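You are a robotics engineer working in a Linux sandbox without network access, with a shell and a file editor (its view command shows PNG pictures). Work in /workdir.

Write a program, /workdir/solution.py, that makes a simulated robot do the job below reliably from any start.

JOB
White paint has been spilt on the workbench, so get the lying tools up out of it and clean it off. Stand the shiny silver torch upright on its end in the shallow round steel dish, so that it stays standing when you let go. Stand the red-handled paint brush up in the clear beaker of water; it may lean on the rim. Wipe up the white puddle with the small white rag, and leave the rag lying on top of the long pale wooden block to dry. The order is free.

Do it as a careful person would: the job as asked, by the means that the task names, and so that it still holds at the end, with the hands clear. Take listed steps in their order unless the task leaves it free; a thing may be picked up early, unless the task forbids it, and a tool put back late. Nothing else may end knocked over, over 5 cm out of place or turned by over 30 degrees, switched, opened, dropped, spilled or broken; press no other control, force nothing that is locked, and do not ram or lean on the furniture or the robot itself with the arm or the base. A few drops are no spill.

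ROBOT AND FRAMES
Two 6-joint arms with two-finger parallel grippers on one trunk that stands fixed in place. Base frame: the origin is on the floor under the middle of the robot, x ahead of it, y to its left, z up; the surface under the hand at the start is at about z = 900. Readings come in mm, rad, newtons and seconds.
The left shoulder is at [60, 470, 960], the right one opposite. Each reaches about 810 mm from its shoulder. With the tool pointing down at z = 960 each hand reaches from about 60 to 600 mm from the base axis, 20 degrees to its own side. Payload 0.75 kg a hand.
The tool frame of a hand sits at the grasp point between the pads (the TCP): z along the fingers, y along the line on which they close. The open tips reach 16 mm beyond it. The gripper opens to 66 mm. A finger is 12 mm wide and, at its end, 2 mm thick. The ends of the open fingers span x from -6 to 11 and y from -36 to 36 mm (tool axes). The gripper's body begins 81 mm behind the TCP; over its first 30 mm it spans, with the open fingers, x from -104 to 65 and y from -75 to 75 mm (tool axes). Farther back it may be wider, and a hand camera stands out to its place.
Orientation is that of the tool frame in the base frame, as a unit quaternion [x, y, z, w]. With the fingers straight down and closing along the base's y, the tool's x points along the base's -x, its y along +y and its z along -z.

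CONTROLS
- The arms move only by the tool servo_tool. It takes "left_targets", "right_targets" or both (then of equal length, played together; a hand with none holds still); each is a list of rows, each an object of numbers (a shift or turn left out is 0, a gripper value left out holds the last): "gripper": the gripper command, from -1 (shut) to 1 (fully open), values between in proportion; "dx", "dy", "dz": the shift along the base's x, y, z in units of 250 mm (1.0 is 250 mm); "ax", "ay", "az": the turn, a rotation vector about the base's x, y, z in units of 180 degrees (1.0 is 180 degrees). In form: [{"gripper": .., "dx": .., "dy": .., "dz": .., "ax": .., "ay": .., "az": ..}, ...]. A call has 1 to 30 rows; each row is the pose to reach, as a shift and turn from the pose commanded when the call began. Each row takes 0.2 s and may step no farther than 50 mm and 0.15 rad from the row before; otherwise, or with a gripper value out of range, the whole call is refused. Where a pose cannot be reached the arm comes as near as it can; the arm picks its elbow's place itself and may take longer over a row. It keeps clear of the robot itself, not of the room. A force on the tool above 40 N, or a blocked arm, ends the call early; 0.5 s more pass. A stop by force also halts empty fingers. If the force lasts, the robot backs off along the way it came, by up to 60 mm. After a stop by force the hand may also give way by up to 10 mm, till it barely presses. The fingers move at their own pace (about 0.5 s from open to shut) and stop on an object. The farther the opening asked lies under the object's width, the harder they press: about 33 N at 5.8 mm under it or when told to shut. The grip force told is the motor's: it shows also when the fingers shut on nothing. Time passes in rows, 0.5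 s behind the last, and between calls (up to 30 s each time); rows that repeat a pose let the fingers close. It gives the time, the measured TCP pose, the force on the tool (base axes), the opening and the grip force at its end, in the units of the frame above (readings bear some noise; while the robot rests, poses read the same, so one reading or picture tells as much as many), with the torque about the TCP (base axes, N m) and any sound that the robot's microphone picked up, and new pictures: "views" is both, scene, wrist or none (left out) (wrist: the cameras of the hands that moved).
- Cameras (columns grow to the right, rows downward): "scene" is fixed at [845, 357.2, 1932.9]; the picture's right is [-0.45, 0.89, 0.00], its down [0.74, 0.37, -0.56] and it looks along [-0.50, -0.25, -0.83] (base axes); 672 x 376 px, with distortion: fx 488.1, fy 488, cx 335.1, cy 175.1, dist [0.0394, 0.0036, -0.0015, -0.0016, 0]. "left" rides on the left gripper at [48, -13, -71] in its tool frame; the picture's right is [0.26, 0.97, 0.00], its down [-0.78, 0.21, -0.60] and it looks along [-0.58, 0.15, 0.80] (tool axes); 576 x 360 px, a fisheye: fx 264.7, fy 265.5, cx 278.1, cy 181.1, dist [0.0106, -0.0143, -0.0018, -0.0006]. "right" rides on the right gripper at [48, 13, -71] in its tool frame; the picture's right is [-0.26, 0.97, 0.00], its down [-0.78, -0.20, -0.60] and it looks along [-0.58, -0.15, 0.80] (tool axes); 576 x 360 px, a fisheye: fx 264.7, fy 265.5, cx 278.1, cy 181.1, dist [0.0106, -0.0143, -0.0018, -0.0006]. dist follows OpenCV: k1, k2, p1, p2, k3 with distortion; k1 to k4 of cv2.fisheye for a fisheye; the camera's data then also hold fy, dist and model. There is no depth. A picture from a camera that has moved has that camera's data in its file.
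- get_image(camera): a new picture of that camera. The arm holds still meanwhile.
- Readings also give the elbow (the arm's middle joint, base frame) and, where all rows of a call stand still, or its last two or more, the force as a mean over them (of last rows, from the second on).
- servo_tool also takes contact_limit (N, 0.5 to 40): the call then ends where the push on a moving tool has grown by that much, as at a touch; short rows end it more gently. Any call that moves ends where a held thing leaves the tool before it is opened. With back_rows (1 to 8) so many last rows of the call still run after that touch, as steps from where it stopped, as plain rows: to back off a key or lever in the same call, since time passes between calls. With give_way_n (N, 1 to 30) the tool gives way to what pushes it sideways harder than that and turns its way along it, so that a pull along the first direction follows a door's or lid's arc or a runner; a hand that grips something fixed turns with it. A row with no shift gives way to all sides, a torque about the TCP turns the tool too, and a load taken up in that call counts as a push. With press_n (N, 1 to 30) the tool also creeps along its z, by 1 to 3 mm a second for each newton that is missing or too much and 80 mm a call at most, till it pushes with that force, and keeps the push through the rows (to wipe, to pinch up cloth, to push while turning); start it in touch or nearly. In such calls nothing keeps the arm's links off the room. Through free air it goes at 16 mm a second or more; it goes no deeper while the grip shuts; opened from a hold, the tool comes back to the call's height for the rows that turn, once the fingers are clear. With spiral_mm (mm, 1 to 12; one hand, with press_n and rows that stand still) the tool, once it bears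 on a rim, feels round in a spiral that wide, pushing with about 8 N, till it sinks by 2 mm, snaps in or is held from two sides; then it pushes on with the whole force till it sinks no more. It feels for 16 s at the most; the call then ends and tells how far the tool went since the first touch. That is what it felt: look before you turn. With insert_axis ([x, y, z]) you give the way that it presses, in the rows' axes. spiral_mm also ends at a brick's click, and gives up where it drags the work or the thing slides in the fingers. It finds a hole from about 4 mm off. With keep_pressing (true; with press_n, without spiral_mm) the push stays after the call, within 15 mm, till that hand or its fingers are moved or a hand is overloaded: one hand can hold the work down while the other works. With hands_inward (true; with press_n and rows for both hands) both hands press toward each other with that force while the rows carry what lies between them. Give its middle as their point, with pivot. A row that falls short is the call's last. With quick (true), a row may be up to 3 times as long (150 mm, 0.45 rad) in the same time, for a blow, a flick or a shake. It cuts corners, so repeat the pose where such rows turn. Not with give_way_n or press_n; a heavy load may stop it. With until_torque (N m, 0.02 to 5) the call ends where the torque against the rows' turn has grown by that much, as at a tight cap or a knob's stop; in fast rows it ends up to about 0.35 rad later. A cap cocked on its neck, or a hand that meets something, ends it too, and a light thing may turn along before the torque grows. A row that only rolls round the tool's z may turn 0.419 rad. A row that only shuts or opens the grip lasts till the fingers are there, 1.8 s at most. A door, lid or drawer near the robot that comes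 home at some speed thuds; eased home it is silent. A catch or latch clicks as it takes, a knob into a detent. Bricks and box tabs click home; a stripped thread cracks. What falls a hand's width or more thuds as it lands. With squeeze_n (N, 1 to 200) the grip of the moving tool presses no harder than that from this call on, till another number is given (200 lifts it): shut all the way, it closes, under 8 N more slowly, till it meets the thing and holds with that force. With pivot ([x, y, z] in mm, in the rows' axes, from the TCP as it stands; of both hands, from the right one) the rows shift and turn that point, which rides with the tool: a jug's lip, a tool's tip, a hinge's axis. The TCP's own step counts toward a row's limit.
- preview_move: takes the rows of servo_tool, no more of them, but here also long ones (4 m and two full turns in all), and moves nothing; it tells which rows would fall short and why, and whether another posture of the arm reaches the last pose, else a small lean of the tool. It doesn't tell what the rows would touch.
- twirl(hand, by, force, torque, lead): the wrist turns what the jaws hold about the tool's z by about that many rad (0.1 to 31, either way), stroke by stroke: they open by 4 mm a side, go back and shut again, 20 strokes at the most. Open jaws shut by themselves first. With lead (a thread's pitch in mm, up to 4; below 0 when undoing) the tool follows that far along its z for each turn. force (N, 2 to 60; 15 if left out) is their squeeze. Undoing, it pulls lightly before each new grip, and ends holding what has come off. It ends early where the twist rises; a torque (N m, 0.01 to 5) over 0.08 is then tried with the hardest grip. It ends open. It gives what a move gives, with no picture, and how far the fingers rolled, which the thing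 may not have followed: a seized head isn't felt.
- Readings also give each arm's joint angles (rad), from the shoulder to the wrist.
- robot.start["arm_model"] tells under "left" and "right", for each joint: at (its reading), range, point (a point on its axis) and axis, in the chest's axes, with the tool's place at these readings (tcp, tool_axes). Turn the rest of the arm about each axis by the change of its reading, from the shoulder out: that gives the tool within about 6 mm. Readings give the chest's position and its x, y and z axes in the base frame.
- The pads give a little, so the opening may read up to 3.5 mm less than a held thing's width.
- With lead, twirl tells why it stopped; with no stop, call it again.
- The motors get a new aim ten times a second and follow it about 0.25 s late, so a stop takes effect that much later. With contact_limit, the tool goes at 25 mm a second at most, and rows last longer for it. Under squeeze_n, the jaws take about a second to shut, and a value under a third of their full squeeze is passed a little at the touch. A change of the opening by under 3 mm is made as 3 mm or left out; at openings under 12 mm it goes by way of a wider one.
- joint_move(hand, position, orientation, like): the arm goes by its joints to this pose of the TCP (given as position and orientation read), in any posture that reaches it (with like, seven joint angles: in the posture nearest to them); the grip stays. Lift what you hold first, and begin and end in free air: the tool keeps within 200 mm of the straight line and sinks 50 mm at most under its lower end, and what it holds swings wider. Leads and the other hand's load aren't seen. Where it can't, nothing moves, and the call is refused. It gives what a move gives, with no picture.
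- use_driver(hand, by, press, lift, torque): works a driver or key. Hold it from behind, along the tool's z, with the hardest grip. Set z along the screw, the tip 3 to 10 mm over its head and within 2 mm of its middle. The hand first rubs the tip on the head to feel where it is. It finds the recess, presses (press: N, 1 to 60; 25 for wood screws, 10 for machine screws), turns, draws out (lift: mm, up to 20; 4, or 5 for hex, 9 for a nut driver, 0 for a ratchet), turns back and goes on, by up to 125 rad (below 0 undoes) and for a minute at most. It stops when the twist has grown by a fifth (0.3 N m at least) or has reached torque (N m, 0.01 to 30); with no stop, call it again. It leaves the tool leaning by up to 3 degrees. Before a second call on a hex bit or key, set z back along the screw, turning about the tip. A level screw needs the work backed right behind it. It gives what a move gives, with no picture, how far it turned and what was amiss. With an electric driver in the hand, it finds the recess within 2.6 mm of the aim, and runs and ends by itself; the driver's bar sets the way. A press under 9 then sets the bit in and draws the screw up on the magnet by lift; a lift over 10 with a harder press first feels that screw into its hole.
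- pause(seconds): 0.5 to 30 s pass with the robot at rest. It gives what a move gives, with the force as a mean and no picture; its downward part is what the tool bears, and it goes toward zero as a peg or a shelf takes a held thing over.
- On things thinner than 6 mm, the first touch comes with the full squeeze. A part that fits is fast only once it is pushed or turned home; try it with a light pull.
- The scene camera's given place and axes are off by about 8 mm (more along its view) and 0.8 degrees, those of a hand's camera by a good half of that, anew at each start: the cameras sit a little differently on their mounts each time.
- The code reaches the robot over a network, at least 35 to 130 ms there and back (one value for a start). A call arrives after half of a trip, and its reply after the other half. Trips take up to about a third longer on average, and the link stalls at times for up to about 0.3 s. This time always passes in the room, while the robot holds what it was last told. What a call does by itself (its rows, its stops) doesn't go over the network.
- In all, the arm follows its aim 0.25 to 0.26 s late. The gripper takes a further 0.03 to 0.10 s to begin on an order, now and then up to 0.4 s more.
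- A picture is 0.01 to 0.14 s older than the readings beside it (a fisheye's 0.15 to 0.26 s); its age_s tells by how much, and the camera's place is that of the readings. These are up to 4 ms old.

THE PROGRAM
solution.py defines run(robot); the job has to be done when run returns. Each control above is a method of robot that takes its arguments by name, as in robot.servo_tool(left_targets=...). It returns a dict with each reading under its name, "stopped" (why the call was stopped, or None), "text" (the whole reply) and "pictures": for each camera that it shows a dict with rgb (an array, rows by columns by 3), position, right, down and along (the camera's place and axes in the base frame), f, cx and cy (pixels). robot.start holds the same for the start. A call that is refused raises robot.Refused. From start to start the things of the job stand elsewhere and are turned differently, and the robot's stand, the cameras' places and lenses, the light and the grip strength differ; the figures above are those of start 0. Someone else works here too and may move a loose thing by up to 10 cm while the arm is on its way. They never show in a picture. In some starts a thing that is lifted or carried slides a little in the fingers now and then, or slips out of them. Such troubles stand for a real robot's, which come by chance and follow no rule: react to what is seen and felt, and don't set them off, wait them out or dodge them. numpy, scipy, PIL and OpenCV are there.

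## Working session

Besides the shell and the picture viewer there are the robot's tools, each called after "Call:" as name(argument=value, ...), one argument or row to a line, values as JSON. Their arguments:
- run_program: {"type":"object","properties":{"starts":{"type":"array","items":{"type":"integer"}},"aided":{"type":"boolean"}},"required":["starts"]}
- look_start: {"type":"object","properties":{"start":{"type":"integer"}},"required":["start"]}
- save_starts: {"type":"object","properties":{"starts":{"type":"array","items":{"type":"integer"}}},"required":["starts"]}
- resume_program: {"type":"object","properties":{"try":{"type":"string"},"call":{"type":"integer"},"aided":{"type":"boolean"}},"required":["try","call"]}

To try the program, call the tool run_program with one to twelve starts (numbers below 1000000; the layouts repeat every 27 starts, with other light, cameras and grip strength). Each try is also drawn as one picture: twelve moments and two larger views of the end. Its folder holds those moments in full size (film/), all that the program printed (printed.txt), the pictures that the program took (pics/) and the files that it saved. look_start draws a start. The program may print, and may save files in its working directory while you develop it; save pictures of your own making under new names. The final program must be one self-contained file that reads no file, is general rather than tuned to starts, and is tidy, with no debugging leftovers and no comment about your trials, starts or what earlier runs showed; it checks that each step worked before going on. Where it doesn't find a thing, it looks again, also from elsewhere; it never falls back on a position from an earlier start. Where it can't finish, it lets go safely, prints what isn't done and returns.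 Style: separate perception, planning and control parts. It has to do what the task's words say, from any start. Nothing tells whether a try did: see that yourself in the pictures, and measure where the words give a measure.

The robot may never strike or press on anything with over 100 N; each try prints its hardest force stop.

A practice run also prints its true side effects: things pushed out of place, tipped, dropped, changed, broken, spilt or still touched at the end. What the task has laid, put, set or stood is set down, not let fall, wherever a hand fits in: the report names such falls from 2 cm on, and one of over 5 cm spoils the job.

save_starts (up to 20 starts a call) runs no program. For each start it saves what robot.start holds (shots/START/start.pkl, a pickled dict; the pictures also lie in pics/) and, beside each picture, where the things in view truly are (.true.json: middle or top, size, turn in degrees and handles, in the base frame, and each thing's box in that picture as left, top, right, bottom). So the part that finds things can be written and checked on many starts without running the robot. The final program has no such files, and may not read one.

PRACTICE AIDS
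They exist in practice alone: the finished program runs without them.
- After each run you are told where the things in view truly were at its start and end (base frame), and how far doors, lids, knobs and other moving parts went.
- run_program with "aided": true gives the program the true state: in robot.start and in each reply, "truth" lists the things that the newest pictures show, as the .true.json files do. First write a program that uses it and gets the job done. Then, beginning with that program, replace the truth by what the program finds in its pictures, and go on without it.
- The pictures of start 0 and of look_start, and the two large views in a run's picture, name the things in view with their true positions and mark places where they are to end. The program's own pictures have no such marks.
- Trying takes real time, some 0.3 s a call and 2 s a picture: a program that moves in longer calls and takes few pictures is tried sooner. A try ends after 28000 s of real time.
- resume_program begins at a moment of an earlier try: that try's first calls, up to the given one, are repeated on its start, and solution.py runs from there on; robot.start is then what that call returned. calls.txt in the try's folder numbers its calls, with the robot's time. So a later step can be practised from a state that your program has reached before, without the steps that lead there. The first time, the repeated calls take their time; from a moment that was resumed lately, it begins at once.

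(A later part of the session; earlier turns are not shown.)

```bash
cd /workdir && ls runs | tail -20 && wc -l dev/src/*.py dev/*.py
```

```text
010_start29
010_start56
011_start29
011_start56
012_start29
013_start56
014_start56
015_start3
016_start3
017_start3
017_start5
018_start4
019_start4
020_start4
021_start4
022_start4
023_start4
024_start0
025_start2
025_start4
   250 dev/src/10_geometry.py
   242 dev/src/20_views.py
   215 dev/src/25_shapes.py
   187 dev/src/27_eyes.py
   276 dev/src/30_planning.py
   190 dev/src/40_control.py
   269 dev/src/50_job.py
    41 dev/cam.py
     9 dev/crops.py
    61 dev/devtail.py
     8 dev/lastpics.py
    18 dev/layouts.py
    56 dev/lib.py
    17 dev/montage.py
    10 dev/paintview.py
    11 dev/puddle.py
    64 dev/reg.py
    13 dev/t1.py
    12 dev/t10.py
    16 dev/t11.py
    23 dev/t12.py
    18 dev/t13.py
    11 dev/t14.py
    13 dev/t15.py
    13 dev/t16.py
    14 dev/t17.py
     7 dev/t18.py
    20 dev/t2.py
    20 dev/t3.py
    30 dev/t4.py
    26 dev/t5.py
    14 dev/t6.py
     9 dev/t7.py
    16 dev/t8.py
    17 dev/t9.py
    23 dev/tplan.py
    19 dev/tplan2.py
    15 dev/truth_table.py
  2273 total
```

```bash
cd /workdir && cat dev/src/50_job.py
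```

```text
# ======================================================================================
# The job
# ======================================================================================

PARKED = {side: Pose(SHOULDERS[side] + (220, 0, 240), pointing(0, 0)) for side in SIDES}
SURVEY_POINTS = {"left": ((450, 400), (470, 130)), "right": ((450, -380), (450, -110))}
# Surveys take turns at these viewpoints: how much farther out they look, and from how far aside.
SURVEY_VARIANTS = ((0, 0.0), (70, 0.3), (-50, -0.3))
RAG_PINCH, RAG_RELEASE = 7.5, 42.0
TRIES_PER_CHORE = 5


class Job:
    """Does the chores one by one. After a setback it lets go, surveys the bench and tries again."""

    def __init__(self, robot):
        self.link = Link(robot)
        self.hands = {side: Hand(self.link, side) for side in SIDES}
        self.eyes = Eyes(self.link, self.hands)
        self.variants = itertools.cycle(SURVEY_VARIANTS)
        self.picked_from = None
        self.swept = self.wiped = False

    # --- Getting about ---

    def other(self, hand):
        return next(other for other in self.hands.values() if other is not hand)

    def planner(self, hand, without=None, keep_clear=()):
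        balls = np.vstack([self.other(hand).balls(), *keep_clear])
        return Planner(hand.arm, hand.q, Obstacles(self.eyes.things, balls, (without, hand.held)))

    def go(self, hand, goal):
        """Takes the hand to a pose by a free way."""
        planner = self.planner(hand)
        joints = None if goal is None else planner.joints(goal)
        if joints is None:
            raise Setback(f"the {hand.side} arm cannot reach the place")
        hand.travel(planner.route(joints, hand.load), gently=bool(hand.held))

    def park(self, *hands):
        for hand in hands or self.hands.values():
            if hand.pose.distance_to(PARKED[hand.side]) > 30 or hand.pose.angle_to(PARKED[hand.side]) > 0.3:
                self.go(hand, PARKED[hand.side])

    def watch(self, hand, point, height=300.0, sidestep=0.0, keep_clear=()):
        """Takes the hand's camera to where it sees the point, if there is room."""
        lookout = self.planner(hand, keep_clear=keep_clear).lookout(on_bench(point), height, sidestep)
        if lookout is not None:
            self.go(hand, lookout)

    # --- Looking ---

    def survey(self):
        outward, sidestep = next(self.variants)
        self.park()
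        scene, = self.eyes.look("scene")
        views = []
        for side, hand in self.hands.items():
            for x, y in SURVEY_POINTS[side]:
                self.watch(hand, (x + outward, y), sidestep=sidestep * JOINT_SIGNS[side][0])
                views += self.eyes.look(side)
            self.park(hand)
        self.eyes.take_stock(scene, views)

    def place_of(self, name):
        if name not in self.eyes.things:
            raise Setback(f"the {name} was not found")
        return self.eyes.things[name]

    def follow(self, name, *cameras):
        if not self.eyes.follow(name, self.eyes.look(*cameras)):
            raise Setback(f"the {name} is no longer in sight")

    # --- Handling ---

    def fetch(self, name, goal, sequels):
        """Picks a thing up with the hand that can best go on with it, while the other one watches the goal."""
        plans = [(*plan_grasp(self.planner(hand, name), name, self.place_of(name), sequels), hand)
                 for hand in self.hands.values()]
        cost, grasp, sequel, hand = min(plans, key=cost_of)
        if math.isinf(cost):
            raise Setback(f"no hand can take the {name} to its place")
        needed = [hand.arm.balls(hand.arm.joints(pose)) + (0, 0, 0, 45) for pose in [grasp.tool, *sequel.poses]]
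        self.watch(self.other(hand), goal.p, 260, keep_clear=needed)
        for _ in range(3):
            if self.pick(hand, name, grasp):
                return hand
            self.watch(hand, grasp.thing.p, 240)
            self.follow(name, hand.side, "scene")
            cost, grasp, _ = plan_grasp(self.planner(hand, name), name, self.place_of(name), sequels)
            if math.isinf(cost):
                break
        raise Setback(f"the {name} has moved")

    def pick(self, hand, name, grasp):
        """Grips a lying thing and lifts it. Returns False if, on the way, it is not seen where it was."""
        self.go(hand, grasp.look)
        for _ in range(3):
            arrived = hand.pose.distance_to(grasp.near) < 10
            if not self.eyes.confirm(name, self.eyes.look(hand.side)):
                return False
            grasp = grasp.following(self.place_of(name))
            if arrived:
                break
            hand.settle(grasp.near)
        if name == "torch":
            hand.settle(grasp.tool.shifted(14 * UP), within=2)
            hand.slide(grasp.tool, step=4)
        else:
            hand.touch_down(grasp.tool, 3, keep=3)
        hand.grip(RAG_PINCH if name == "rag" else 0)
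        self.eyes.note_gripped(name)
        if not hand.grips(name):
            raise Setback(f"the fingers missed the {name}")
        self.picked_from = grasp.tool @ grasp.hold
        hand.held, hand.hold = name, grasp.hold if name == "rag" else hand.pose.inverse() @ self.picked_from
        hand.slide(hand.pose.shifted(12 * UP), step=4)
        hand.slide(hand.pose.shifted(60 * UP))
        self.check_grip(hand)
        return True

    def check_grip(self, hand, view=None):
        if not hand.grips(hand.held):
            raise Setback(f"the {hand.held} is no longer in the fingers")
        if hand.held != "rag" and not self.eyes.check_hold(hand, view or self.eyes.look(hand.side)[0]):
            raise Setback(f"the {hand.held} does not sit well in the fingers")

    def hover(self, hand, options):
        """Brings the held thing over its goal, till a fresh look finds both where they are thought to be."""
        goal, watchers, stepped_aside = GOALS[hand.held], (self.other(hand).side, "scene"), False
        for looks in range(7):
            placing = cheapest(options(self.place_of(goal), self.planner(hand), hand.hold))
            if placing is None:
                raise Setback(f"the {goal} is out of reach")
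            distance, angle = hand.pose.distance_to(placing.hover), hand.pose.angle_to(placing.hover)
            if not looks or distance > 60 or angle > 0.4:
                self.go(hand, placing.hover)
            hand.settle(placing.hover)
            if looks and distance < 12 and angle < 0.1:
                return placing
            own, *others = self.eyes.look(hand.side, *watchers)
            self.check_grip(hand, own)
            if not self.eyes.follow(goal, others) and not stepped_aside:
                self.go(hand, self.planner(hand).aside(hand.pose))
                self.follow(goal, *watchers)
                stepped_aside = True
        raise Setback(f"the {hand.held} does not come to rest over the {goal}")

    def verify(self, hand, name):
        """Checks from near by, and if need be from above, that the thing is in its place."""
        if not self.eyes.check_placed(name, self.eyes.look(hand.side)):
            hand.slide(hand.pose.shifted(80 * UP), step=20)
            self.watch(hand, self.place_of(GOALS[name]).p, 330)
            if not self.eyes.check_placed(name, self.eyes.look(hand.side, self.other(hand).side, "scene")):
                raise Setback(f"the {name} did not stay in its place")

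    def let_go(self, hand):
        """Lays what the hand still holds back where it was picked up, and backs the open fingers out."""
        if hand.held and hand.grips(hand.held):
            seat = self.picked_from @ hand.hold.inverse()
            seat.p[2] = max(seat.p[2], BENCH + tip_depth(seat))
            if hand.pose.distance_to(seat) > 90:
                hand.slide(hand.pose.shifted((20 + BEAKER_HEIGHT * (hand.held == "brush")) * UP), step=8)
            self.go(hand, seat.shifted(50 * UP))
            hand.touch_down(seat, 2)
        hand.release()
        if hand.pose.p[2] < BENCH + BRUSH_LENGTH:
            hand.slide(backed_out(hand.pose))

    # --- The chores ---

    def stand(self, name):
        """Stands the torch in the dish or the brush in the beaker."""
        options, goal = partial(standing_options, name), self.place_of(GOALS[name])
        hand = self.fetch(name, goal, partial(options, goal))
        if name == "brush":
            hand.slide(hand.pose.shifted(70 * UP), step=18)
        placing = self.hover(hand, options)
        for height in np.arange(placing.rise - 35, 0, -50):
            hand.slide(placing.seat.shifted(height * UP), step=8)
            self.check_grip(hand)
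            placing = replace(placing, hold=hand.hold)
        if name == "torch":
            hand.touch_down(placing.seat, 3)
        else:
            hand.settle(placing.seat.shifted(14 * UP), within=2)
            hand.slide(placing.seat, step=3)
        hand.release()
        self.eyes.things[name] = placing.thing
        hand.slide(backed_out(hand.pose))
        self.verify(hand, name)

    def wipe(self, hand):
        """Sweeps the puddle, then dabs at what is left for as long as the rag takes more."""
        puddle, cameras = self.place_of("puddle"), (self.other(hand).side, "scene")
        last_area = math.inf
        for _ in range(6):
            wiping = cheapest(wiping_options(puddle, self.planner(hand), hand.hold))
            if wiping is None:
                raise Setback("the puddle is out of reach")
            self.go(hand, wiping.aside)
            self.check_grip(hand)
            paint = Paint(self.eyes.look(*cameras), puddle.p)
            if paint.area < 30 or paint.area > last_area - 60:
                break
            last_area = paint.area
            self.stroke(hand, *((wiping.dab(paint), 0.6) if self.swept else (wiping.sweep(paint), 2.4)))
            self.swept = True
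        self.wiped = self.swept

    def stroke(self, hand, poses, step):
        self.go(hand, poses[0].shifted(40 * UP))
        if not hand.touch_down(poses[0], 4, keep=2):
            raise Setback("the rag does not reach the bench")
        pressed = [pose.shifted((hand.pose.p[2] - poses[0].p[2] - 2) * UP) for pose in poses]
        hand.rub(*pressed, step=step)
        hand.slide(hand.pose.shifted(45 * UP))

    def clean(self):
        """Wipes the puddle up and lays the rag on the block."""
        puddle = None if self.wiped else self.place_of("puddle")
        block = self.place_of("block")
        hand = self.fetch("rag", puddle or block, partial(wiping_options, puddle) if puddle else partial(laying_options, block))
        if not self.wiped:
            self.wipe(hand)
        placing = self.hover(hand, laying_options)
        hand.touch_down(placing.seat, 1)
        hand.slide(hand.pose.shifted(2 * UP), step=2)
        hand.release(RAG_RELEASE)
        hand.slide(hand.pose.shifted(25 * UP), in_view_of(hand.pose))
        hand.release()
        self.verify(hand, "rag")

    def open_chores(self):
        chores = {"the torch does not stand in the dish": ("torch" in self.eyes.placed, partial(self.stand, "torch")),
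                  "the puddle is not wiped, or the rag not on the block": (self.wiped and "rag" in self.eyes.placed, self.clean),
                  "the brush does not stand in the beaker": ("brush" in self.eyes.placed, partial(self.stand, "brush"))}
        return {lack: chore for lack, (done, chore) in chores.items() if not done}

    def attempt(self, step, *arguments):
        try:
            step(*arguments)
        except Setback as setback:
            print(f"Setback: {setback}.")
            return False
        return True

    def do(self):
        tries = collections.Counter()
        while True:
            self.attempt(self.survey)
            chores = {lack: chore for lack, chore in self.open_chores().items() if tries[lack] < TRIES_PER_CHORE}
            if not chores:
                break
            for lack in sorted(chores, key=lambda lack: tries[lack] // 2):
                tries[lack] += 1
                if not (self.attempt(chores[lack]) and self.attempt(self.park)):
                    for hand in self.hands.values():
                        self.attempt(self.let_go, hand)
                    break
        for lack in self.open_chores():
            print(f"Not done: {lack}.")


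def run(robot):
    Job(robot).do()
```

```bash
cd /workdir && cat dev/src/40_control.py
```

```text
# ======================================================================================
# Control
# ======================================================================================

class Setback(Exception):
    """A step did not go as planned; the job looks again and decides anew."""


class Link:
    """The robot's controls, with the newest readings kept."""

    def __init__(self, robot):
        self.robot, self.readings = robot, dict(robot.start)

    def call(self, control, **arguments):
        try:
            reply = getattr(self.robot, control)(**arguments)
        except self.robot.Refused as refusal:
            raise Setback(f"the robot refused a call: {refusal}") from refusal
        self.readings.update(reply)
        return reply

    def rest(self, seconds=0.5):
        self.call("pause", seconds=seconds)

    def picture(self, camera):
        return self.call("get_image", camera=camera)["pictures"][camera]


def spaced(side, way, step, turn):
    """Joint angles along a way, so close that the tool goes `step` or turns `turn` between them."""
    poses = [arm_shape(side, q)[2] for q in way]
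    marks = np.cumsum([0] + [max(a.distance_to(b) / step, a.angle_to(b) / turn, np.abs(change).max() / 0.15, 1e-6)
                             for a, b, change in zip(poses, poses[1:], np.diff(way, axis=0))])
    places = np.linspace(0, marks[-1], math.ceil(marks[-1]) + 1)
    return np.column_stack([np.interp(places, marks, joint) for joint in np.transpose(way)])


GRIPPED_WIDTHS = {"torch": (22, 33), "brush": (17, 34), "rag": (4, 20)}


class Hand:
    """One arm with its gripper. Its methods take true poses.

    A joint does not move until its command leads it by some play, so the commands lead by as much.
    """

    ROWS_PER_CALL = 24

    def __init__(self, link, side):
        self.link, self.side, self.arm = link, side, Calibration(side)
        self.lead = np.zeros(6)
        self.held = self.hold = None

    def _reading(self, name):
        return np.array(self.link.readings[f"{self.side}_{name}"], float)

    @property
    def q(self):
        return np.delete(self._reading("joint angles"), 2) * JOINT_SIGNS[self.side]

    @property
    def read(self):
        return Pose(self._reading("position"), Rotation.from_quat(self._reading("orientation")).as_matrix())

    @property
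    def pose(self):
        return self.arm.tool(self.q)

    @property
    def gap(self):
        return float(self._reading("finger_gap"))

    @property
    def squeeze(self):
        return float(self._reading("gripper_force"))

    @property
    def load(self):
        """Balls that enclose the held thing, in the tool frame."""
        return moved_balls(self.hold, THING_BALLS[self.held]) if self.held else np.zeros((0, 4))

    def balls(self):
        return np.vstack([self.arm.balls(self.q), moved_balls(self.pose, self.load)])

    def grips(self, name):
        """Tells whether the fingers press on something as wide as this thing."""
        least, most = GRIPPED_WIDTHS[name]
        return least < self.gap < most and self.squeeze > 1.5

    def _servo(self, rows, **options):
        stopped = self.link.call("servo_tool", **{f"{self.side}_targets": rows}, **options)["stopped"]
        if stopped:
            self.lead = np.zeros(6)
            if "left the tool" in stopped:
                raise Setback("the thing slipped out of the fingers")
        return bool(stopped)

    def _play_at(self, q):
        reach = length((arm_shape(self.side, q)[1] - SHOULDERS[self.side])[:2])
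        return np.array([0.002, 0.004 + 3.5e-5 * reach, 0.009, 0.005, 0.006, 0.003])

    def _send(self, way, **options):
        """Sends a way in joint angles as one call; its first entry stands for the present command."""
        first_lead, commands = self.lead, [arm_shape(self.side, way[0])[2]]
        for before, q in zip(way, way[1:]):
            play = self._play_at(q)
            self.lead = np.clip(self.lead + 10 * (q - before), -play, play)
            last, command = commands[-1], arm_shape(self.side, q + self.lead - first_lead)[2]
            parts = math.ceil(max(last.distance_to(command) / 47, last.angle_to(command) / 0.14, 1))
            commands += [last.toward(command, (part + 1) / parts) for part in range(parts)]
        units = np.repeat((250, math.pi), 3)
        return self._servo([dict(zip(("dx", "dy", "dz", "ax", "ay", "az"), (commands[0].offset_to(c) / units).tolist()))
                            for c in commands[1:31]], **options)

    def _follow(self, way, step, turn):
        """Follows a way in joint angles. Joint friction alone can cause a stop, so only a second one counts."""
        last_stop = None
        while len(way):
            way = spaced(self.side, np.vstack([self.q, way]), step, turn)
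            rows = math.ceil((len(way) - 1) / math.ceil((len(way) - 1) / self.ROWS_PER_CALL))
            if not self._send(way[:rows + 1]):
                way = way[rows + 1:]
            elif last_stop is not None and np.abs(self.q - last_stop).max() < 0.06:
                raise Setback(f"the {self.side} arm is blocked")
            else:
                last_stop = self.q
                nearest = np.argmin(length(way[:rows + 1] - self.q))
                way = way[min(nearest + 1, len(way) - 1):]

    def _line(self, *poses):
        """The joint angles along straight lines through the poses, without the first."""
        way = [self.arm.joints(a.toward(b, share)) for a, b in zip(poses, poses[1:])
               for share in np.linspace(0, 1, math.ceil(a.distance_to(b) / 10 + a.angle_to(b) / 0.1) + 2)[1:]]
        if any(q is None for q in way) or np.abs(np.diff([self.q] + way, axis=0)).max() > 0.8:
            raise Setback(f"the {self.side} arm cannot follow the line")
        return np.array(way)

    def travel(self, way, gently=False):
        self._follow(way[1:], *((22, 0.08) if gently else (34, 0.11)))

    def slide(self, *goals, step=12.0):
        """Goes on straight lines through the goals, `step` mm in each row of 0.2 s."""
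        self._follow(self._line(self.pose, *goals), step, 0.06)

    def settle(self, goal, within=2.5):
        """Goes to the goal and works off what the soft joints leave over."""
        for _ in range(3):
            if self.pose.distance_to(goal) < within and self.pose.angle_to(goal) < 0.02:
                break
            self.slide(goal)

    def rub(self, *poses, step=4.0):
        """Moves the command along lines through the poses, taking no notice of where the hand is held back.

        The first pose stands for the present command. Tells whether a force stopped the move.
        """
        way = spaced(self.side, np.vstack([self.arm.joints(poses[0]), self._line(*poses)]), step, 0.04)
        return any(self._send(way[start:start + self.ROWS_PER_CALL + 1])
                   for start in range(0, len(way) - 1, self.ROWS_PER_CALL))

    def touch_down(self, goal, beyond, keep=0.0):
        """Goes down to the goal and `beyond` it, and on a little if nothing holds the hand back there.

        It then eases off till the command lies no more than `keep` under the hand. Tells whether it touched.
        """
        self.settle(goal.shifted(12 * UP), within=2)
        command = self.pose
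        for depth in (beyond, beyond + 3, beyond + 6):
            before, command = command, goal.shifted(-depth * UP)
            if self.rub(before, command, step=3):
                return True
            held_back = self.pose.p[2] - command.p[2]
            if held_back > keep + 1.5:
                self.rub(command, command.shifted((held_back - keep) * UP))
            if held_back > 2.5:
                return True
        return False

    def grip(self, gap):
        """Moves the fingers toward an opening and waits for them."""
        for _ in range(3):
            if not self._servo([{"gripper": 2 * gap / FULL_GAP - 1}] * 2):
                break

    def release(self, gap=FULL_GAP):
        self.held = self.hold = None
        self.grip(gap)
```

```bash
cd /workdir && cat dev/src/27_eyes.py dev/src/25_shapes.py
```

```text
# ======================================================================================
# Perception: what is where
# ======================================================================================

WORK_AREA = Grid((250, -570), (730, 610), 10.0)
FULL_TURN = 2 * math.pi
# The turn after which a thing looks the same again; 0 for a round one.
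PERIODS = {"torch": FULL_TURN, "brush": FULL_TURN, "block": math.pi, "rag": math.pi, "dish": 0, "beaker": 0, "puddle": 0}
LEAST_MATCH = {"torch": 0.45, "brush": 0.5, "block": 0.5, "rag": 0.45, "dish": 0.28, "beaker": 0.28, "puddle": 0.5}
LEAST_RAISED_MATCH = {"torch": 0.19, "brush": 0.42}
FARTHEST_MOVE = 130.0


def level_moves(step, turn):
    return np.array([(step, 0, 0, 0, 0, 0), (0, step, 0, 0, 0, 0), (0, 0, 0, 0, 0, turn)], float)


def find_resting(name, shape, views, area, lift=0.0, avoid=()):
    """The pose and the match of a thing that rests within an area, on the bench or `lift` above it."""
    height, axes = RESTING[name]
    places = area.at_height(BENCH + height + lift)
    tint = sum(Clues.of(view).at(shape.patches[0][0], view.project(places), 2.0) for view in views)
    for point in avoid:
        tint[length(places - point) < 45] = -1
    places = places[tint >= (min(0.4, tint.max()) if PERIODS[name] else 0)]
    turns = range(max(1, round(PERIODS[name] / 0.15)))
    tries = np.array([(x / area.step, y / area.step, turn) for x, y, _ in places for turn in turns])
    moves = level_moves(area.step, 0.15 * bool(PERIODS[name]))
    return shape.fit(views, Pose(on_bench((0, 0), height + lift), axes), moves, tries)


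def find_held(name, view, tool, hold):
    """The pose in the tool frame, and the match, of a thing that may have slid or swung in the fingers."""
    x, y, z = tool.R.T
    shifts = [(*shift, 0, 0, 0) for shift in (4 * x, 3 * z, 2 * y)]
    thing = tool @ hold
    turns = [(*np.cross(turn, thing.p - tool.p), *turn) for turn in (0.05 * y, 0.02 * z, 0.02 * x)]
    shape = SHAPES["raised torch" if name == "torch" else name]
    pose, match = shape.fit([view.unmasked()], thing, np.array(shifts + turns), lattice(5, 3, 1, 8, 0, 0), coarse=2.0)
    return tool.inverse() @ pose, match


def find_standing(name, views, vessel):
    """The pose and the match of the torch standing in the dish, or of the brush leaning in the beaker."""
    if name == "torch":
        upright = Pose(on_bench(vessel.p, DISH_FLOOR + TORCH_LENGTH / 2), FOOT_DOWN)
        return SHAPES["raised torch"].fit(views, upright, level_moves(4, 0)[:2], lattice(11, 11), coarse=3.0)
    upright = Pose(on_bench(vessel.p, BRUSH_LENGTH / 2 - 4), FOOT_DOWN)
    moves = np.diag((8, 8, 4, 0.14, 0.14, 0.4)) + np.array(
        [(0,) * 6] * 3 + [(0, -8, 0, 0, 0, 0), (8, 0, 0, 0, 0, 0), (0,) * 6])
    return SHAPES["brush"].fit(views, upright, moves, lattice(1, 1, 0, 4, 4, 4))


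class Paint:
    """Where thick paint lies around a point. A thin film can glare in one view, so all views must agree."""

    STEP = 1.5

    def __init__(self, views, centre):
        points = Grid.around(centre, 80, self.STEP).at_height(BENCH)
        seen, bare = np.zeros((2, *points.shape[:2]), bool)
        for view in views:
            shade, free = view.sample([view.colour.min(axis=2), view.free], points)
            free = (free > 0.99) & (length(points - on_bench(centre)) < 80)
            white = max(np.max(blurred(shade * free, 1.5)), 2.2)
            seen |= free
            bare |= free & (shade < 1 + 0.55 * (white - 1))
        thick = grown(grown(seen & ~bare, -1), 1)
        self.points = points[thick]
        self.area = len(self.points) * self.STEP ** 2
        self.deepest = points.reshape(-1, 3)[np.argmax(blurred(thick.astype(np.float32), 7))]


class Eyes:
    """Takes pictures and keeps what is known of the bench: its map, and where the things are."""

    def __init__(self, link, hands):
        self.link, self.hands = link, hands
        self.map = self.scene_camera = self.first_views = None
        self.shapes = dict(SHAPES)
        self.learned_at, self.things, self.first_seen = {}, {}, {}
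        self.handled, self.placed = set(), set()

    def look(self, *cameras):
        """New views with their cameras' true poses. One from a hand also improves that arm's calibration."""
        self.link.rest()
        return [self._view(camera) for camera in cameras]

    def _view(self, camera):
        view, own = View(self.link.picture(camera)), self.hands.get(camera)
        if own is not None:
            view.mount_on(own.side, own.q, own.read)
            view.hide_fingers(own.read, own.gap)
            view.carry_to(own.arm.carrier(own.q))
        elif self.scene_camera is not None:
            view.carry_to(self.scene_camera)
        for hand in self.hands.values():
            if hand is not own:
                view.hide_balls(hand.balls() + (0, 0, 0, 8))
        view.balance()
        if own is not None and self.map is not None and self.map.register(view):
            self._learn(view)
        return view

    def _learn(self, view):
        if np.abs(view.q - self.learned_at.get(view.side, math.inf)).max() > 0.02:
            self.hands[view.side].arm.learn(view.q, view.carrier)
            self.learned_at[view.side] = view.q

    def take_stock(self, scene, hand_views):
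        """Finds all things anew in views of the whole bench, and notes which ones are in their places."""
        views = [scene] + hand_views
        if self.map is None:
            self.map, self.scene_camera, self.first_views = BenchMap(views), scene.carrier, views
            for view in hand_views:
                self._learn(view)
        for name, goal in GOALS.items():
            if not (name in self.placed and self.check_placed(name, views)):
                if not (self.confirm(goal, views) or self.search(goal, views)):
                    self.things.pop(goal, None)
                if not (self.check_placed(name, views) or self.search(name, views)):
                    self.things.pop(name, None)
        if "puddle" not in self.things:
            self.search("puddle", views)

    def search(self, name, views, area=WORK_AREA, lift=0.0):
        """Seeks a resting thing, passing over look-alikes that were there from the start. Tells whether it was found."""
        shape, look_alikes = self.shapes[name], []
        for _ in range(4):
            pose, match = find_resting(name, shape, views, area, lift, look_alikes)
            if match < LEAST_MATCH[name]:
                break
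            if (pose.distance_to(self.first_seen.setdefault(name, pose)) < 50
                    or match > shape.match(self.first_views, pose.p[None], pose.R[None], 2.0)[0] + 0.15):
                self.things[name] = pose
                return True
            look_alikes.append(pose.p)
        return False

    def confirm(self, name, views):
        """Tells whether a resting thing is still about where it was, and refines its pose."""
        known = self.things.get(name)
        if known is None:
            return False
        lift = known.p[2] - BENCH - RESTING[name][0]
        pose, match = find_resting(name, self.shapes[name], views, Grid.around(known.p, 10, 10.0), lift)
        if PERIODS[name] == math.pi and pose.angle_to(known) > math.pi / 2:
            pose = pose @ Pose((0, 0, 0), rot_z(math.pi))
        if match < LEAST_MATCH[name] or pose.distance_to(known) > 14 or pose.angle_to(known) > 0.25:
            return False
        self.things[name] = pose
        return True

    def follow(self, name, views):
        """Brings up to date the pose of a resting thing that someone may have moved. Tells whether it was found."""
        return self.confirm(name, views) or self.search(name, views, Grid.around(self.things[name].p, FARTHEST_MOVE, 10.0))

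    def check_hold(self, hand, view):
        """Measures how the torch or the brush now sits in the fingers. Tells whether it was seen there."""
        hold, match = find_held(hand.held, view, hand.pose, hand.hold)
        if match >= LEAST_RAISED_MATCH[hand.held]:
            hand.hold = hold
        return match >= LEAST_RAISED_MATCH[hand.held]

    def check_placed(self, name, views):
        """Tells whether the torch stands in the dish, the brush in the beaker, or the rag lies on the block."""
        self.placed.discard(name)
        goal = self.things.get(GOALS[name])
        if goal is None or name not in self.handled:
            return False
        if name == "rag":
            if (self.search(name, views, Grid.around(goal.p, 50, 10.0), BLOCK_HEIGHT)
                    and (np.abs(goal.inverse().apply(self.things[name].p)[:2]) < (45, 18)).all()):
                self.placed.add(name)
        else:
            pose, match = find_standing(name, views, goal)
            if match >= LEAST_RAISED_MATCH[name]:
                self.things[name] = pose
                self.placed.add(name)
        return name in self.placed

    def note_gripped(self, name):
        self.handled.add(name)
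        if name == "rag":
            self.shapes[name] = SHAPES["used rag"]


# ======================================================================================
# Perception: finding things by their shapes
# ======================================================================================

def ramp(values, low, high):
    return np.clip((values - low) / (high - low), 0, 1)


class Clues:
    """What each pixel of a view tells: the direction of an edge, and how well it fits some tints."""

    def __init__(self, view):
        self.view, self.cache = view, {}
        shade = np.log(blurred(view.colour, 0.8) + 0.2)
        red, green, blue = np.moveaxis(shade, -1, 0)
        across, down = (cv2.Sobel(shade, cv2.CV_32F, *order, scale=1 / 8) for order in ((1, 0), (0, 1)))
        xx, xy, yy = ((a * b).mean(axis=2) for a, b in ((across, across), (across, down), (down, down)))
        strongest = cv2.dilate(xx + yy, np.ones((5, 5)))
        pale = ramp(shade.min(axis=2), 0.45, 0.8) * ramp(np.ptp(shade, axis=2), 0.35, 0.2)
        self.layers = {
            "edge": np.dstack([yy - xx, -2 * xy]) / (strongest[..., None] + 0.03 ** 2),
            "pale": pale,
            "cloth": ramp(shade.min(axis=2), 0.4, 0.7) * ramp(red - blue, 0.17, 0.1),
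            "plain": pale * ramp(np.sqrt(strongest), 0.04, 0.015),
            "red": ramp(red - green - np.maximum(green - blue, 0), 0.15, 0.4),
            "wood": ramp(red - blue, 0.15, 0.3) * ramp(red - green, 0.42, 0.3) * ramp(green, 0.45, 0.7),
            "water": ramp(blue - red, 0.03, 0.15) * ramp(blue - red, 0.45, 0.3),
            "free": np.ones_like(red)}

    @classmethod
    def of(cls, view):
        if view.clues is None:
            view.clues = cls(view)
        return view.clues

    def at(self, layer, pixels, blur):
        if (layer, blur) not in self.cache:
            self.cache[layer, blur] = blurred((self.layers[layer].T * self.view.free.T).T.copy(), blur)
        return cv2.remap(self.cache[layer, blur], pixels.astype(np.float32), None, cv2.INTER_LINEAR)


def ring(x, width, thickness, count, faces=0):
    """Edge points around an oval section. With `faces` (+1 or -1), the body hides those on its far side."""
    angles = np.linspace(0, 2 * math.pi, count, endpoint=False)
    cos, sin, zero = np.cos(angles), np.sin(angles), np.zeros(count)
    return np.column_stack([zero + x, width * cos, thickness * sin, zero, -width * sin, thickness * cos,
                            zero + faces, abs(faces) * cos, abs(faces) * sin])


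def straight(start, end, count):
    """Edge points along a line."""
    points = np.linspace(start, end, count + 2)[1:-1]
    return np.column_stack([points, np.tile(np.subtract(end, start), (count, 1)), np.zeros((count, 3))])


def arc(centre, radius, start, count):
    """Edge points on a level circle, from the angle `start` round the back to minus that angle."""
    angles = np.linspace(start, 2 * math.pi - start, count)
    cos, sin, zero = np.cos(angles), np.sin(angles), np.zeros(count)
    return np.column_stack([centre + radius * np.column_stack([cos, sin, zero]), -sin, cos, np.zeros((count, 4))])


def rectangle(half_x, half_y, z):
    corners = [(-half_x, -half_y, z), (half_x, -half_y, z), (half_x, half_y, z), (-half_x, half_y, z)]
    return np.vstack([straight(corners[i - 1], corners[i], 10 if i % 2 else 4) for i in range(4)])


def spots(xs, ys, z=0.0):
    return np.array([(x, y, z) for x in xs for y in ys], float)


def circle_spots(radius, count):
    """Points around the x axis."""
    return ring(0, radius, radius, count)[:, :3]


class Shape:
    """How a thing looks, in its own frame.

    edges: rows of a point, the edge's direction there, and the side from which it can be seen.
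    sections: rows of (x, half width, half thickness) of a rounded body, whose outline counts as edges.
    patches: (tint, weight, points); a negative weight asks for the tint to be absent.
    """

    def __init__(self, edges=None, sections=None, patches=(), edge_weight=1.0):
        self.edges = np.zeros((0, 9)) if edges is None else np.vstack(edges)
        self.sections = np.zeros((0, 2, 3))
        if sections is not None:
            known = np.array(sections, float)
            xs = np.linspace(known[0, 0], known[-1, 0], math.ceil(np.ptp(known[:, 0]) / 9) + 1)
            rows = np.column_stack([np.interp(xs, known[:, 0], column) for column in known.T])
            self.sections = np.stack([(rows[:-1] + rows[1:]) / 2, rows[1:]], axis=1)
        self.patches, self.edge_weight = patches, edge_weight * (edges is not None)
        self.total_weight = self.edge_weight + sum(weight for _, weight, _ in patches if weight > 0)

    def _outline(self, eyes):
        """For each camera place: edge points, a second point along each edge, and which ones show."""
        points, along, faces = np.split(self.edges, 3, axis=1)
        towards = eyes[:, None] - points
        shows = ((towards * faces)[..., 0] >= 0) | ((towards * faces)[..., 1:].sum(axis=-1) >= 0)
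        pairs = [np.broadcast_to(np.stack([points, points + along / length(along)[:, None]], axis=1),
                                 (len(eyes), len(points), 2, 3))]
        x, width, thickness = np.moveaxis(self.sections, -1, 0)
        y, z = eyes[:, 1, None, None] / width, eyes[:, 2, None, None] / thickness
        distance = np.hypot(y, z)
        for sign in (-1, 1):
            angle = np.arctan2(z, y) + sign * np.arccos(1 / np.maximum(distance, 1))
            pairs.append(np.stack([x + 0 * angle, width * np.cos(angle), thickness * np.sin(angle)], axis=-1))
            shows = np.hstack([shows, distance[..., 0] > 1.2])
        pairs = np.concatenate(pairs, axis=1)
        return pairs[:, :, 0], pairs[:, :, 1], shows

    def _evidence(self, clues, places, axes, blur):
        """What one view shows of the edges and of each patch: how much is found, and how much is in sight."""
        view = clues.view
        blur = max(1.0, round(2 * blur * view.focal[0] / np.median(length(places - view.pose.p))) / 2)
        evidence = np.zeros((2, len(places), 1 + len(self.patches)))

        def pixels(points):
            return view.project(points @ axes.transpose(0, 2, 1) + places[:, None])

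        if self.edge_weight:
            points, beyond, shows = self._outline(((view.pose.p - places)[:, None] @ axes)[:, 0])
            at = pixels(points)
            u, v = np.moveaxis(pixels(beyond) - at, -1, 0)
            wanted = np.dstack([u * u - v * v, 2 * u * v]) / (u * u + v * v + 1e-9)[..., None]
            # Blurring thins an edge out; the factor makes up for that.
            found = (clues.at("edge", at, blur) * wanted).sum(axis=-1) * math.hypot(1, 0.7 * blur)
            evidence[..., 0] = [(values * shows).mean(axis=1) for values in (found, clues.at("free", at, blur))]
        for k, (tint, _, points) in enumerate(self.patches, 1):
            at = pixels(points)
            evidence[..., k] = [clues.at(layer, at, blur).mean(axis=1) for layer in (tint, "free")]
        return evidence

    def match(self, views, places, axes, blur):
        """How well the shape fits the views in each of many poses, from 0 to 1. `blur` is in mm."""
        weights = np.array([self.edge_weight] + [weight for _, weight, _ in self.patches])
        evidence, best_trust = np.zeros((2, len(places), len(weights))), np.full((len(places), 1), 1e-3)
        for clues, start in itertools.product(map(Clues.of, views), range(0, len(places), 2000)):
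            in_sight = clues.at("free", clues.view.project(places[None, start:start + 2000]), 30.0)[0] > 0.03
            part = start + np.flatnonzero(in_sight)
            if len(part):
                trust = np.minimum(1, 2.6 / clues.view.pixel_size(places[part]))[:, None] ** 3
                shown = self._evidence(clues, places[part], axes[part], blur)
                evidence[:, part] += trust * shown
                best_trust[part] = np.maximum(best_trust[part], trust * np.minimum(1, 5 * shown[1].mean(axis=1))[:, None])
        found, seen = evidence
        return found / np.maximum(seen, 0.6 * best_trust) @ weights / self.total_weight

    def fit(self, views, pose, moves, tries, coarse=4.0):
        """The best-fitting pose and its match.

        The poses tried first are `pose` moved by `tries` @ `moves`, where a move is a shift and a turn.
        The best few of them are then refined, from a blur of `coarse` mm downward.
        """
        def match(steps, blur):
            offsets = steps.reshape(-1, len(moves)) @ moves
            axes = Rotation.from_rotvec(offsets[:, 3:]).as_matrix() @ pose.R
            return self.match(views, pose.p + offsets[:, :3], axes, blur).reshape(steps.shape[:-1])

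        scores, leads = match(tries, coarse), []
        for _ in range(6):
            leads.append(tries[np.argmax(scores)])
            scores[np.abs(tries - leads[-1]).max(axis=1) < 1.5] = -math.inf
        leads, random = np.array(leads, float), np.random.default_rng(0)
        for stride, share in ((0.6, 1), (0.5, 1), (0.4, 0.5), (0.3, 0.5), (0.2, 0.25), (0.15, 0.25), (0.08, 0.25)):
            around = random.normal(0, stride, (1, 25 * len(moves), len(moves)))
            around[:, 0] = 0
            scores = match(leads[:, None] + around, coarse * share)
            leads += around[0, scores.argmax(axis=1)]
        best = scores.max(axis=1).argmax()
        return pose.offset_by(leads[best] @ moves), float(scores.max())


def lattice(*reaches):
    """All whole-numbered steps up to these reaches, either way."""
    return np.array(list(itertools.product(*(range(-reach, reach + 1) for reach in reaches))), float)


TORCH_OUTLINE = dict(
    edges=[ring(-78, 14.2, 14.2, 36, -1), ring(53, TORCH_HEAD, TORCH_HEAD, 14, 1), ring(83, TORCH_HEAD, TORCH_HEAD, 14, 1)],
    sections=[(-78, 14.4, 14.4), (10, 14.5, 14.5), (30, 15, 15), (45, TORCH_HEAD, TORCH_HEAD), (83, TORCH_HEAD, TORCH_HEAD)])
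BRUSH_OUTLINE = dict(
    edges=[arc((-97, 0, 0), 13.2, 1.9, 10), arc((-96.5, 0, 6), 4.3, 0.4, 8),
           *(straight((x, -22, 7), (x, 22, 7), 5) for x in (20, 59))],
    sections=[(-99, 13.2, 7), (-85, 15.3, 8.5), (-75, 15.5, 8.5), (-55, 13, 8), (-45, 11.5, 7), (-30, 10.2, 6.5),
              (-20, 11.7, 6.5), (-10, 16.3, 7), (0, 20.3, 7), (15, 24.5, 7), (22, 25.5, 7), (95, 25.5, 7)])
BRUSH_HANDLE = np.vstack([spots(range(-88, -55, 10), (-7, 7)), spots((-45, -30, -15), (0,)), spots((3, 11), (-13, 0, 13))])
AROUND_RAG = np.vstack([spots((-30, 0, 30), (-34, 34)), spots((-60, 60), (-12, 12))])

SHAPES = {
    "torch": Shape(**TORCH_OUTLINE, patches=[("pale", 1, spots(range(-72, 80, 12), (0,))),
                                             ("pale", -1, spots((-105, -60, -20, 20, 108), (-36, 36)))]),
    "raised torch": Shape(**TORCH_OUTLINE),
    "brush": Shape(**BRUSH_OUTLINE, patches=[("red", 1, BRUSH_HANDLE), ("pale", 0.4, spots((32, 48), (-15, 0, 15))),
                                             ("red", -1, spots((-125, -80, -35, 45, 80), (-28, 28)))]),
    "block": Shape([rectangle(BLOCK_LENGTH / 2, BLOCK_WIDTH / 2, BLOCK_HEIGHT / 2)],
                   patches=[("wood", 1, spots((-70, -55, 0, 55, 70), (-20, 0, 20), BLOCK_HEIGHT / 2))]),
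    "rag": Shape([rectangle(RAG_LENGTH / 2, RAG_WIDTH / 2, 2)],
                 patches=[("pale", 0.5, spots((-43, 43), (-16, 0, 16))), ("plain", 0.8, spots(range(-32, 33, 8), (-8, 0, 8))),
                          ("pale", -1, AROUND_RAG)]),
    "used rag": Shape([straight((x * 22, y * 21, 2), (x * 44, y * 21, 2), 3) for x in (-1, 1) for y in (-1, 1)]
                      + [straight((x, -20, 2), (x, 20, 2), 4) for x in (-45, 45)], edge_weight=0.5,
                      patches=[("cloth", 1, np.vstack([spots((-36, -26, 26, 36), (-10, 0, 10)), spots((-13, 0, 13), (0,))])),
                               ("cloth", -1, AROUND_RAG)]),
    "dish": Shape([ring(-DISH_HEIGHT, DISH_RADIUS, DISH_RADIUS, 48), ring(-DISH_FLOOR, 63, 63, 16)],
                  patches=[("pale", 0.3, circle_spots(40, 12) - (30, 0, 0))]),
    "beaker": Shape([ring(-BEAKER_HEIGHT, BEAKER_RADIUS, BEAKER_RADIUS, 10), ring(-BEAKER_WATER, 44, 44, 28),
                     ring(0, 39, 39, 28, -1)], [(-BEAKER_WATER, 44, 44), (0, 39, 39)],
                    patches=[("water", 0.4, np.vstack([circle_spots(22, 6) - (z, 0, 0) for z in (10, 55)]))]),
    "puddle": Shape(patches=[("pale", 1, circle_spots(28, 16)), ("plain", 0.5, circle_spots(16, 8)),
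                             ("pale", -2, circle_spots(55, 16))]),
}
```

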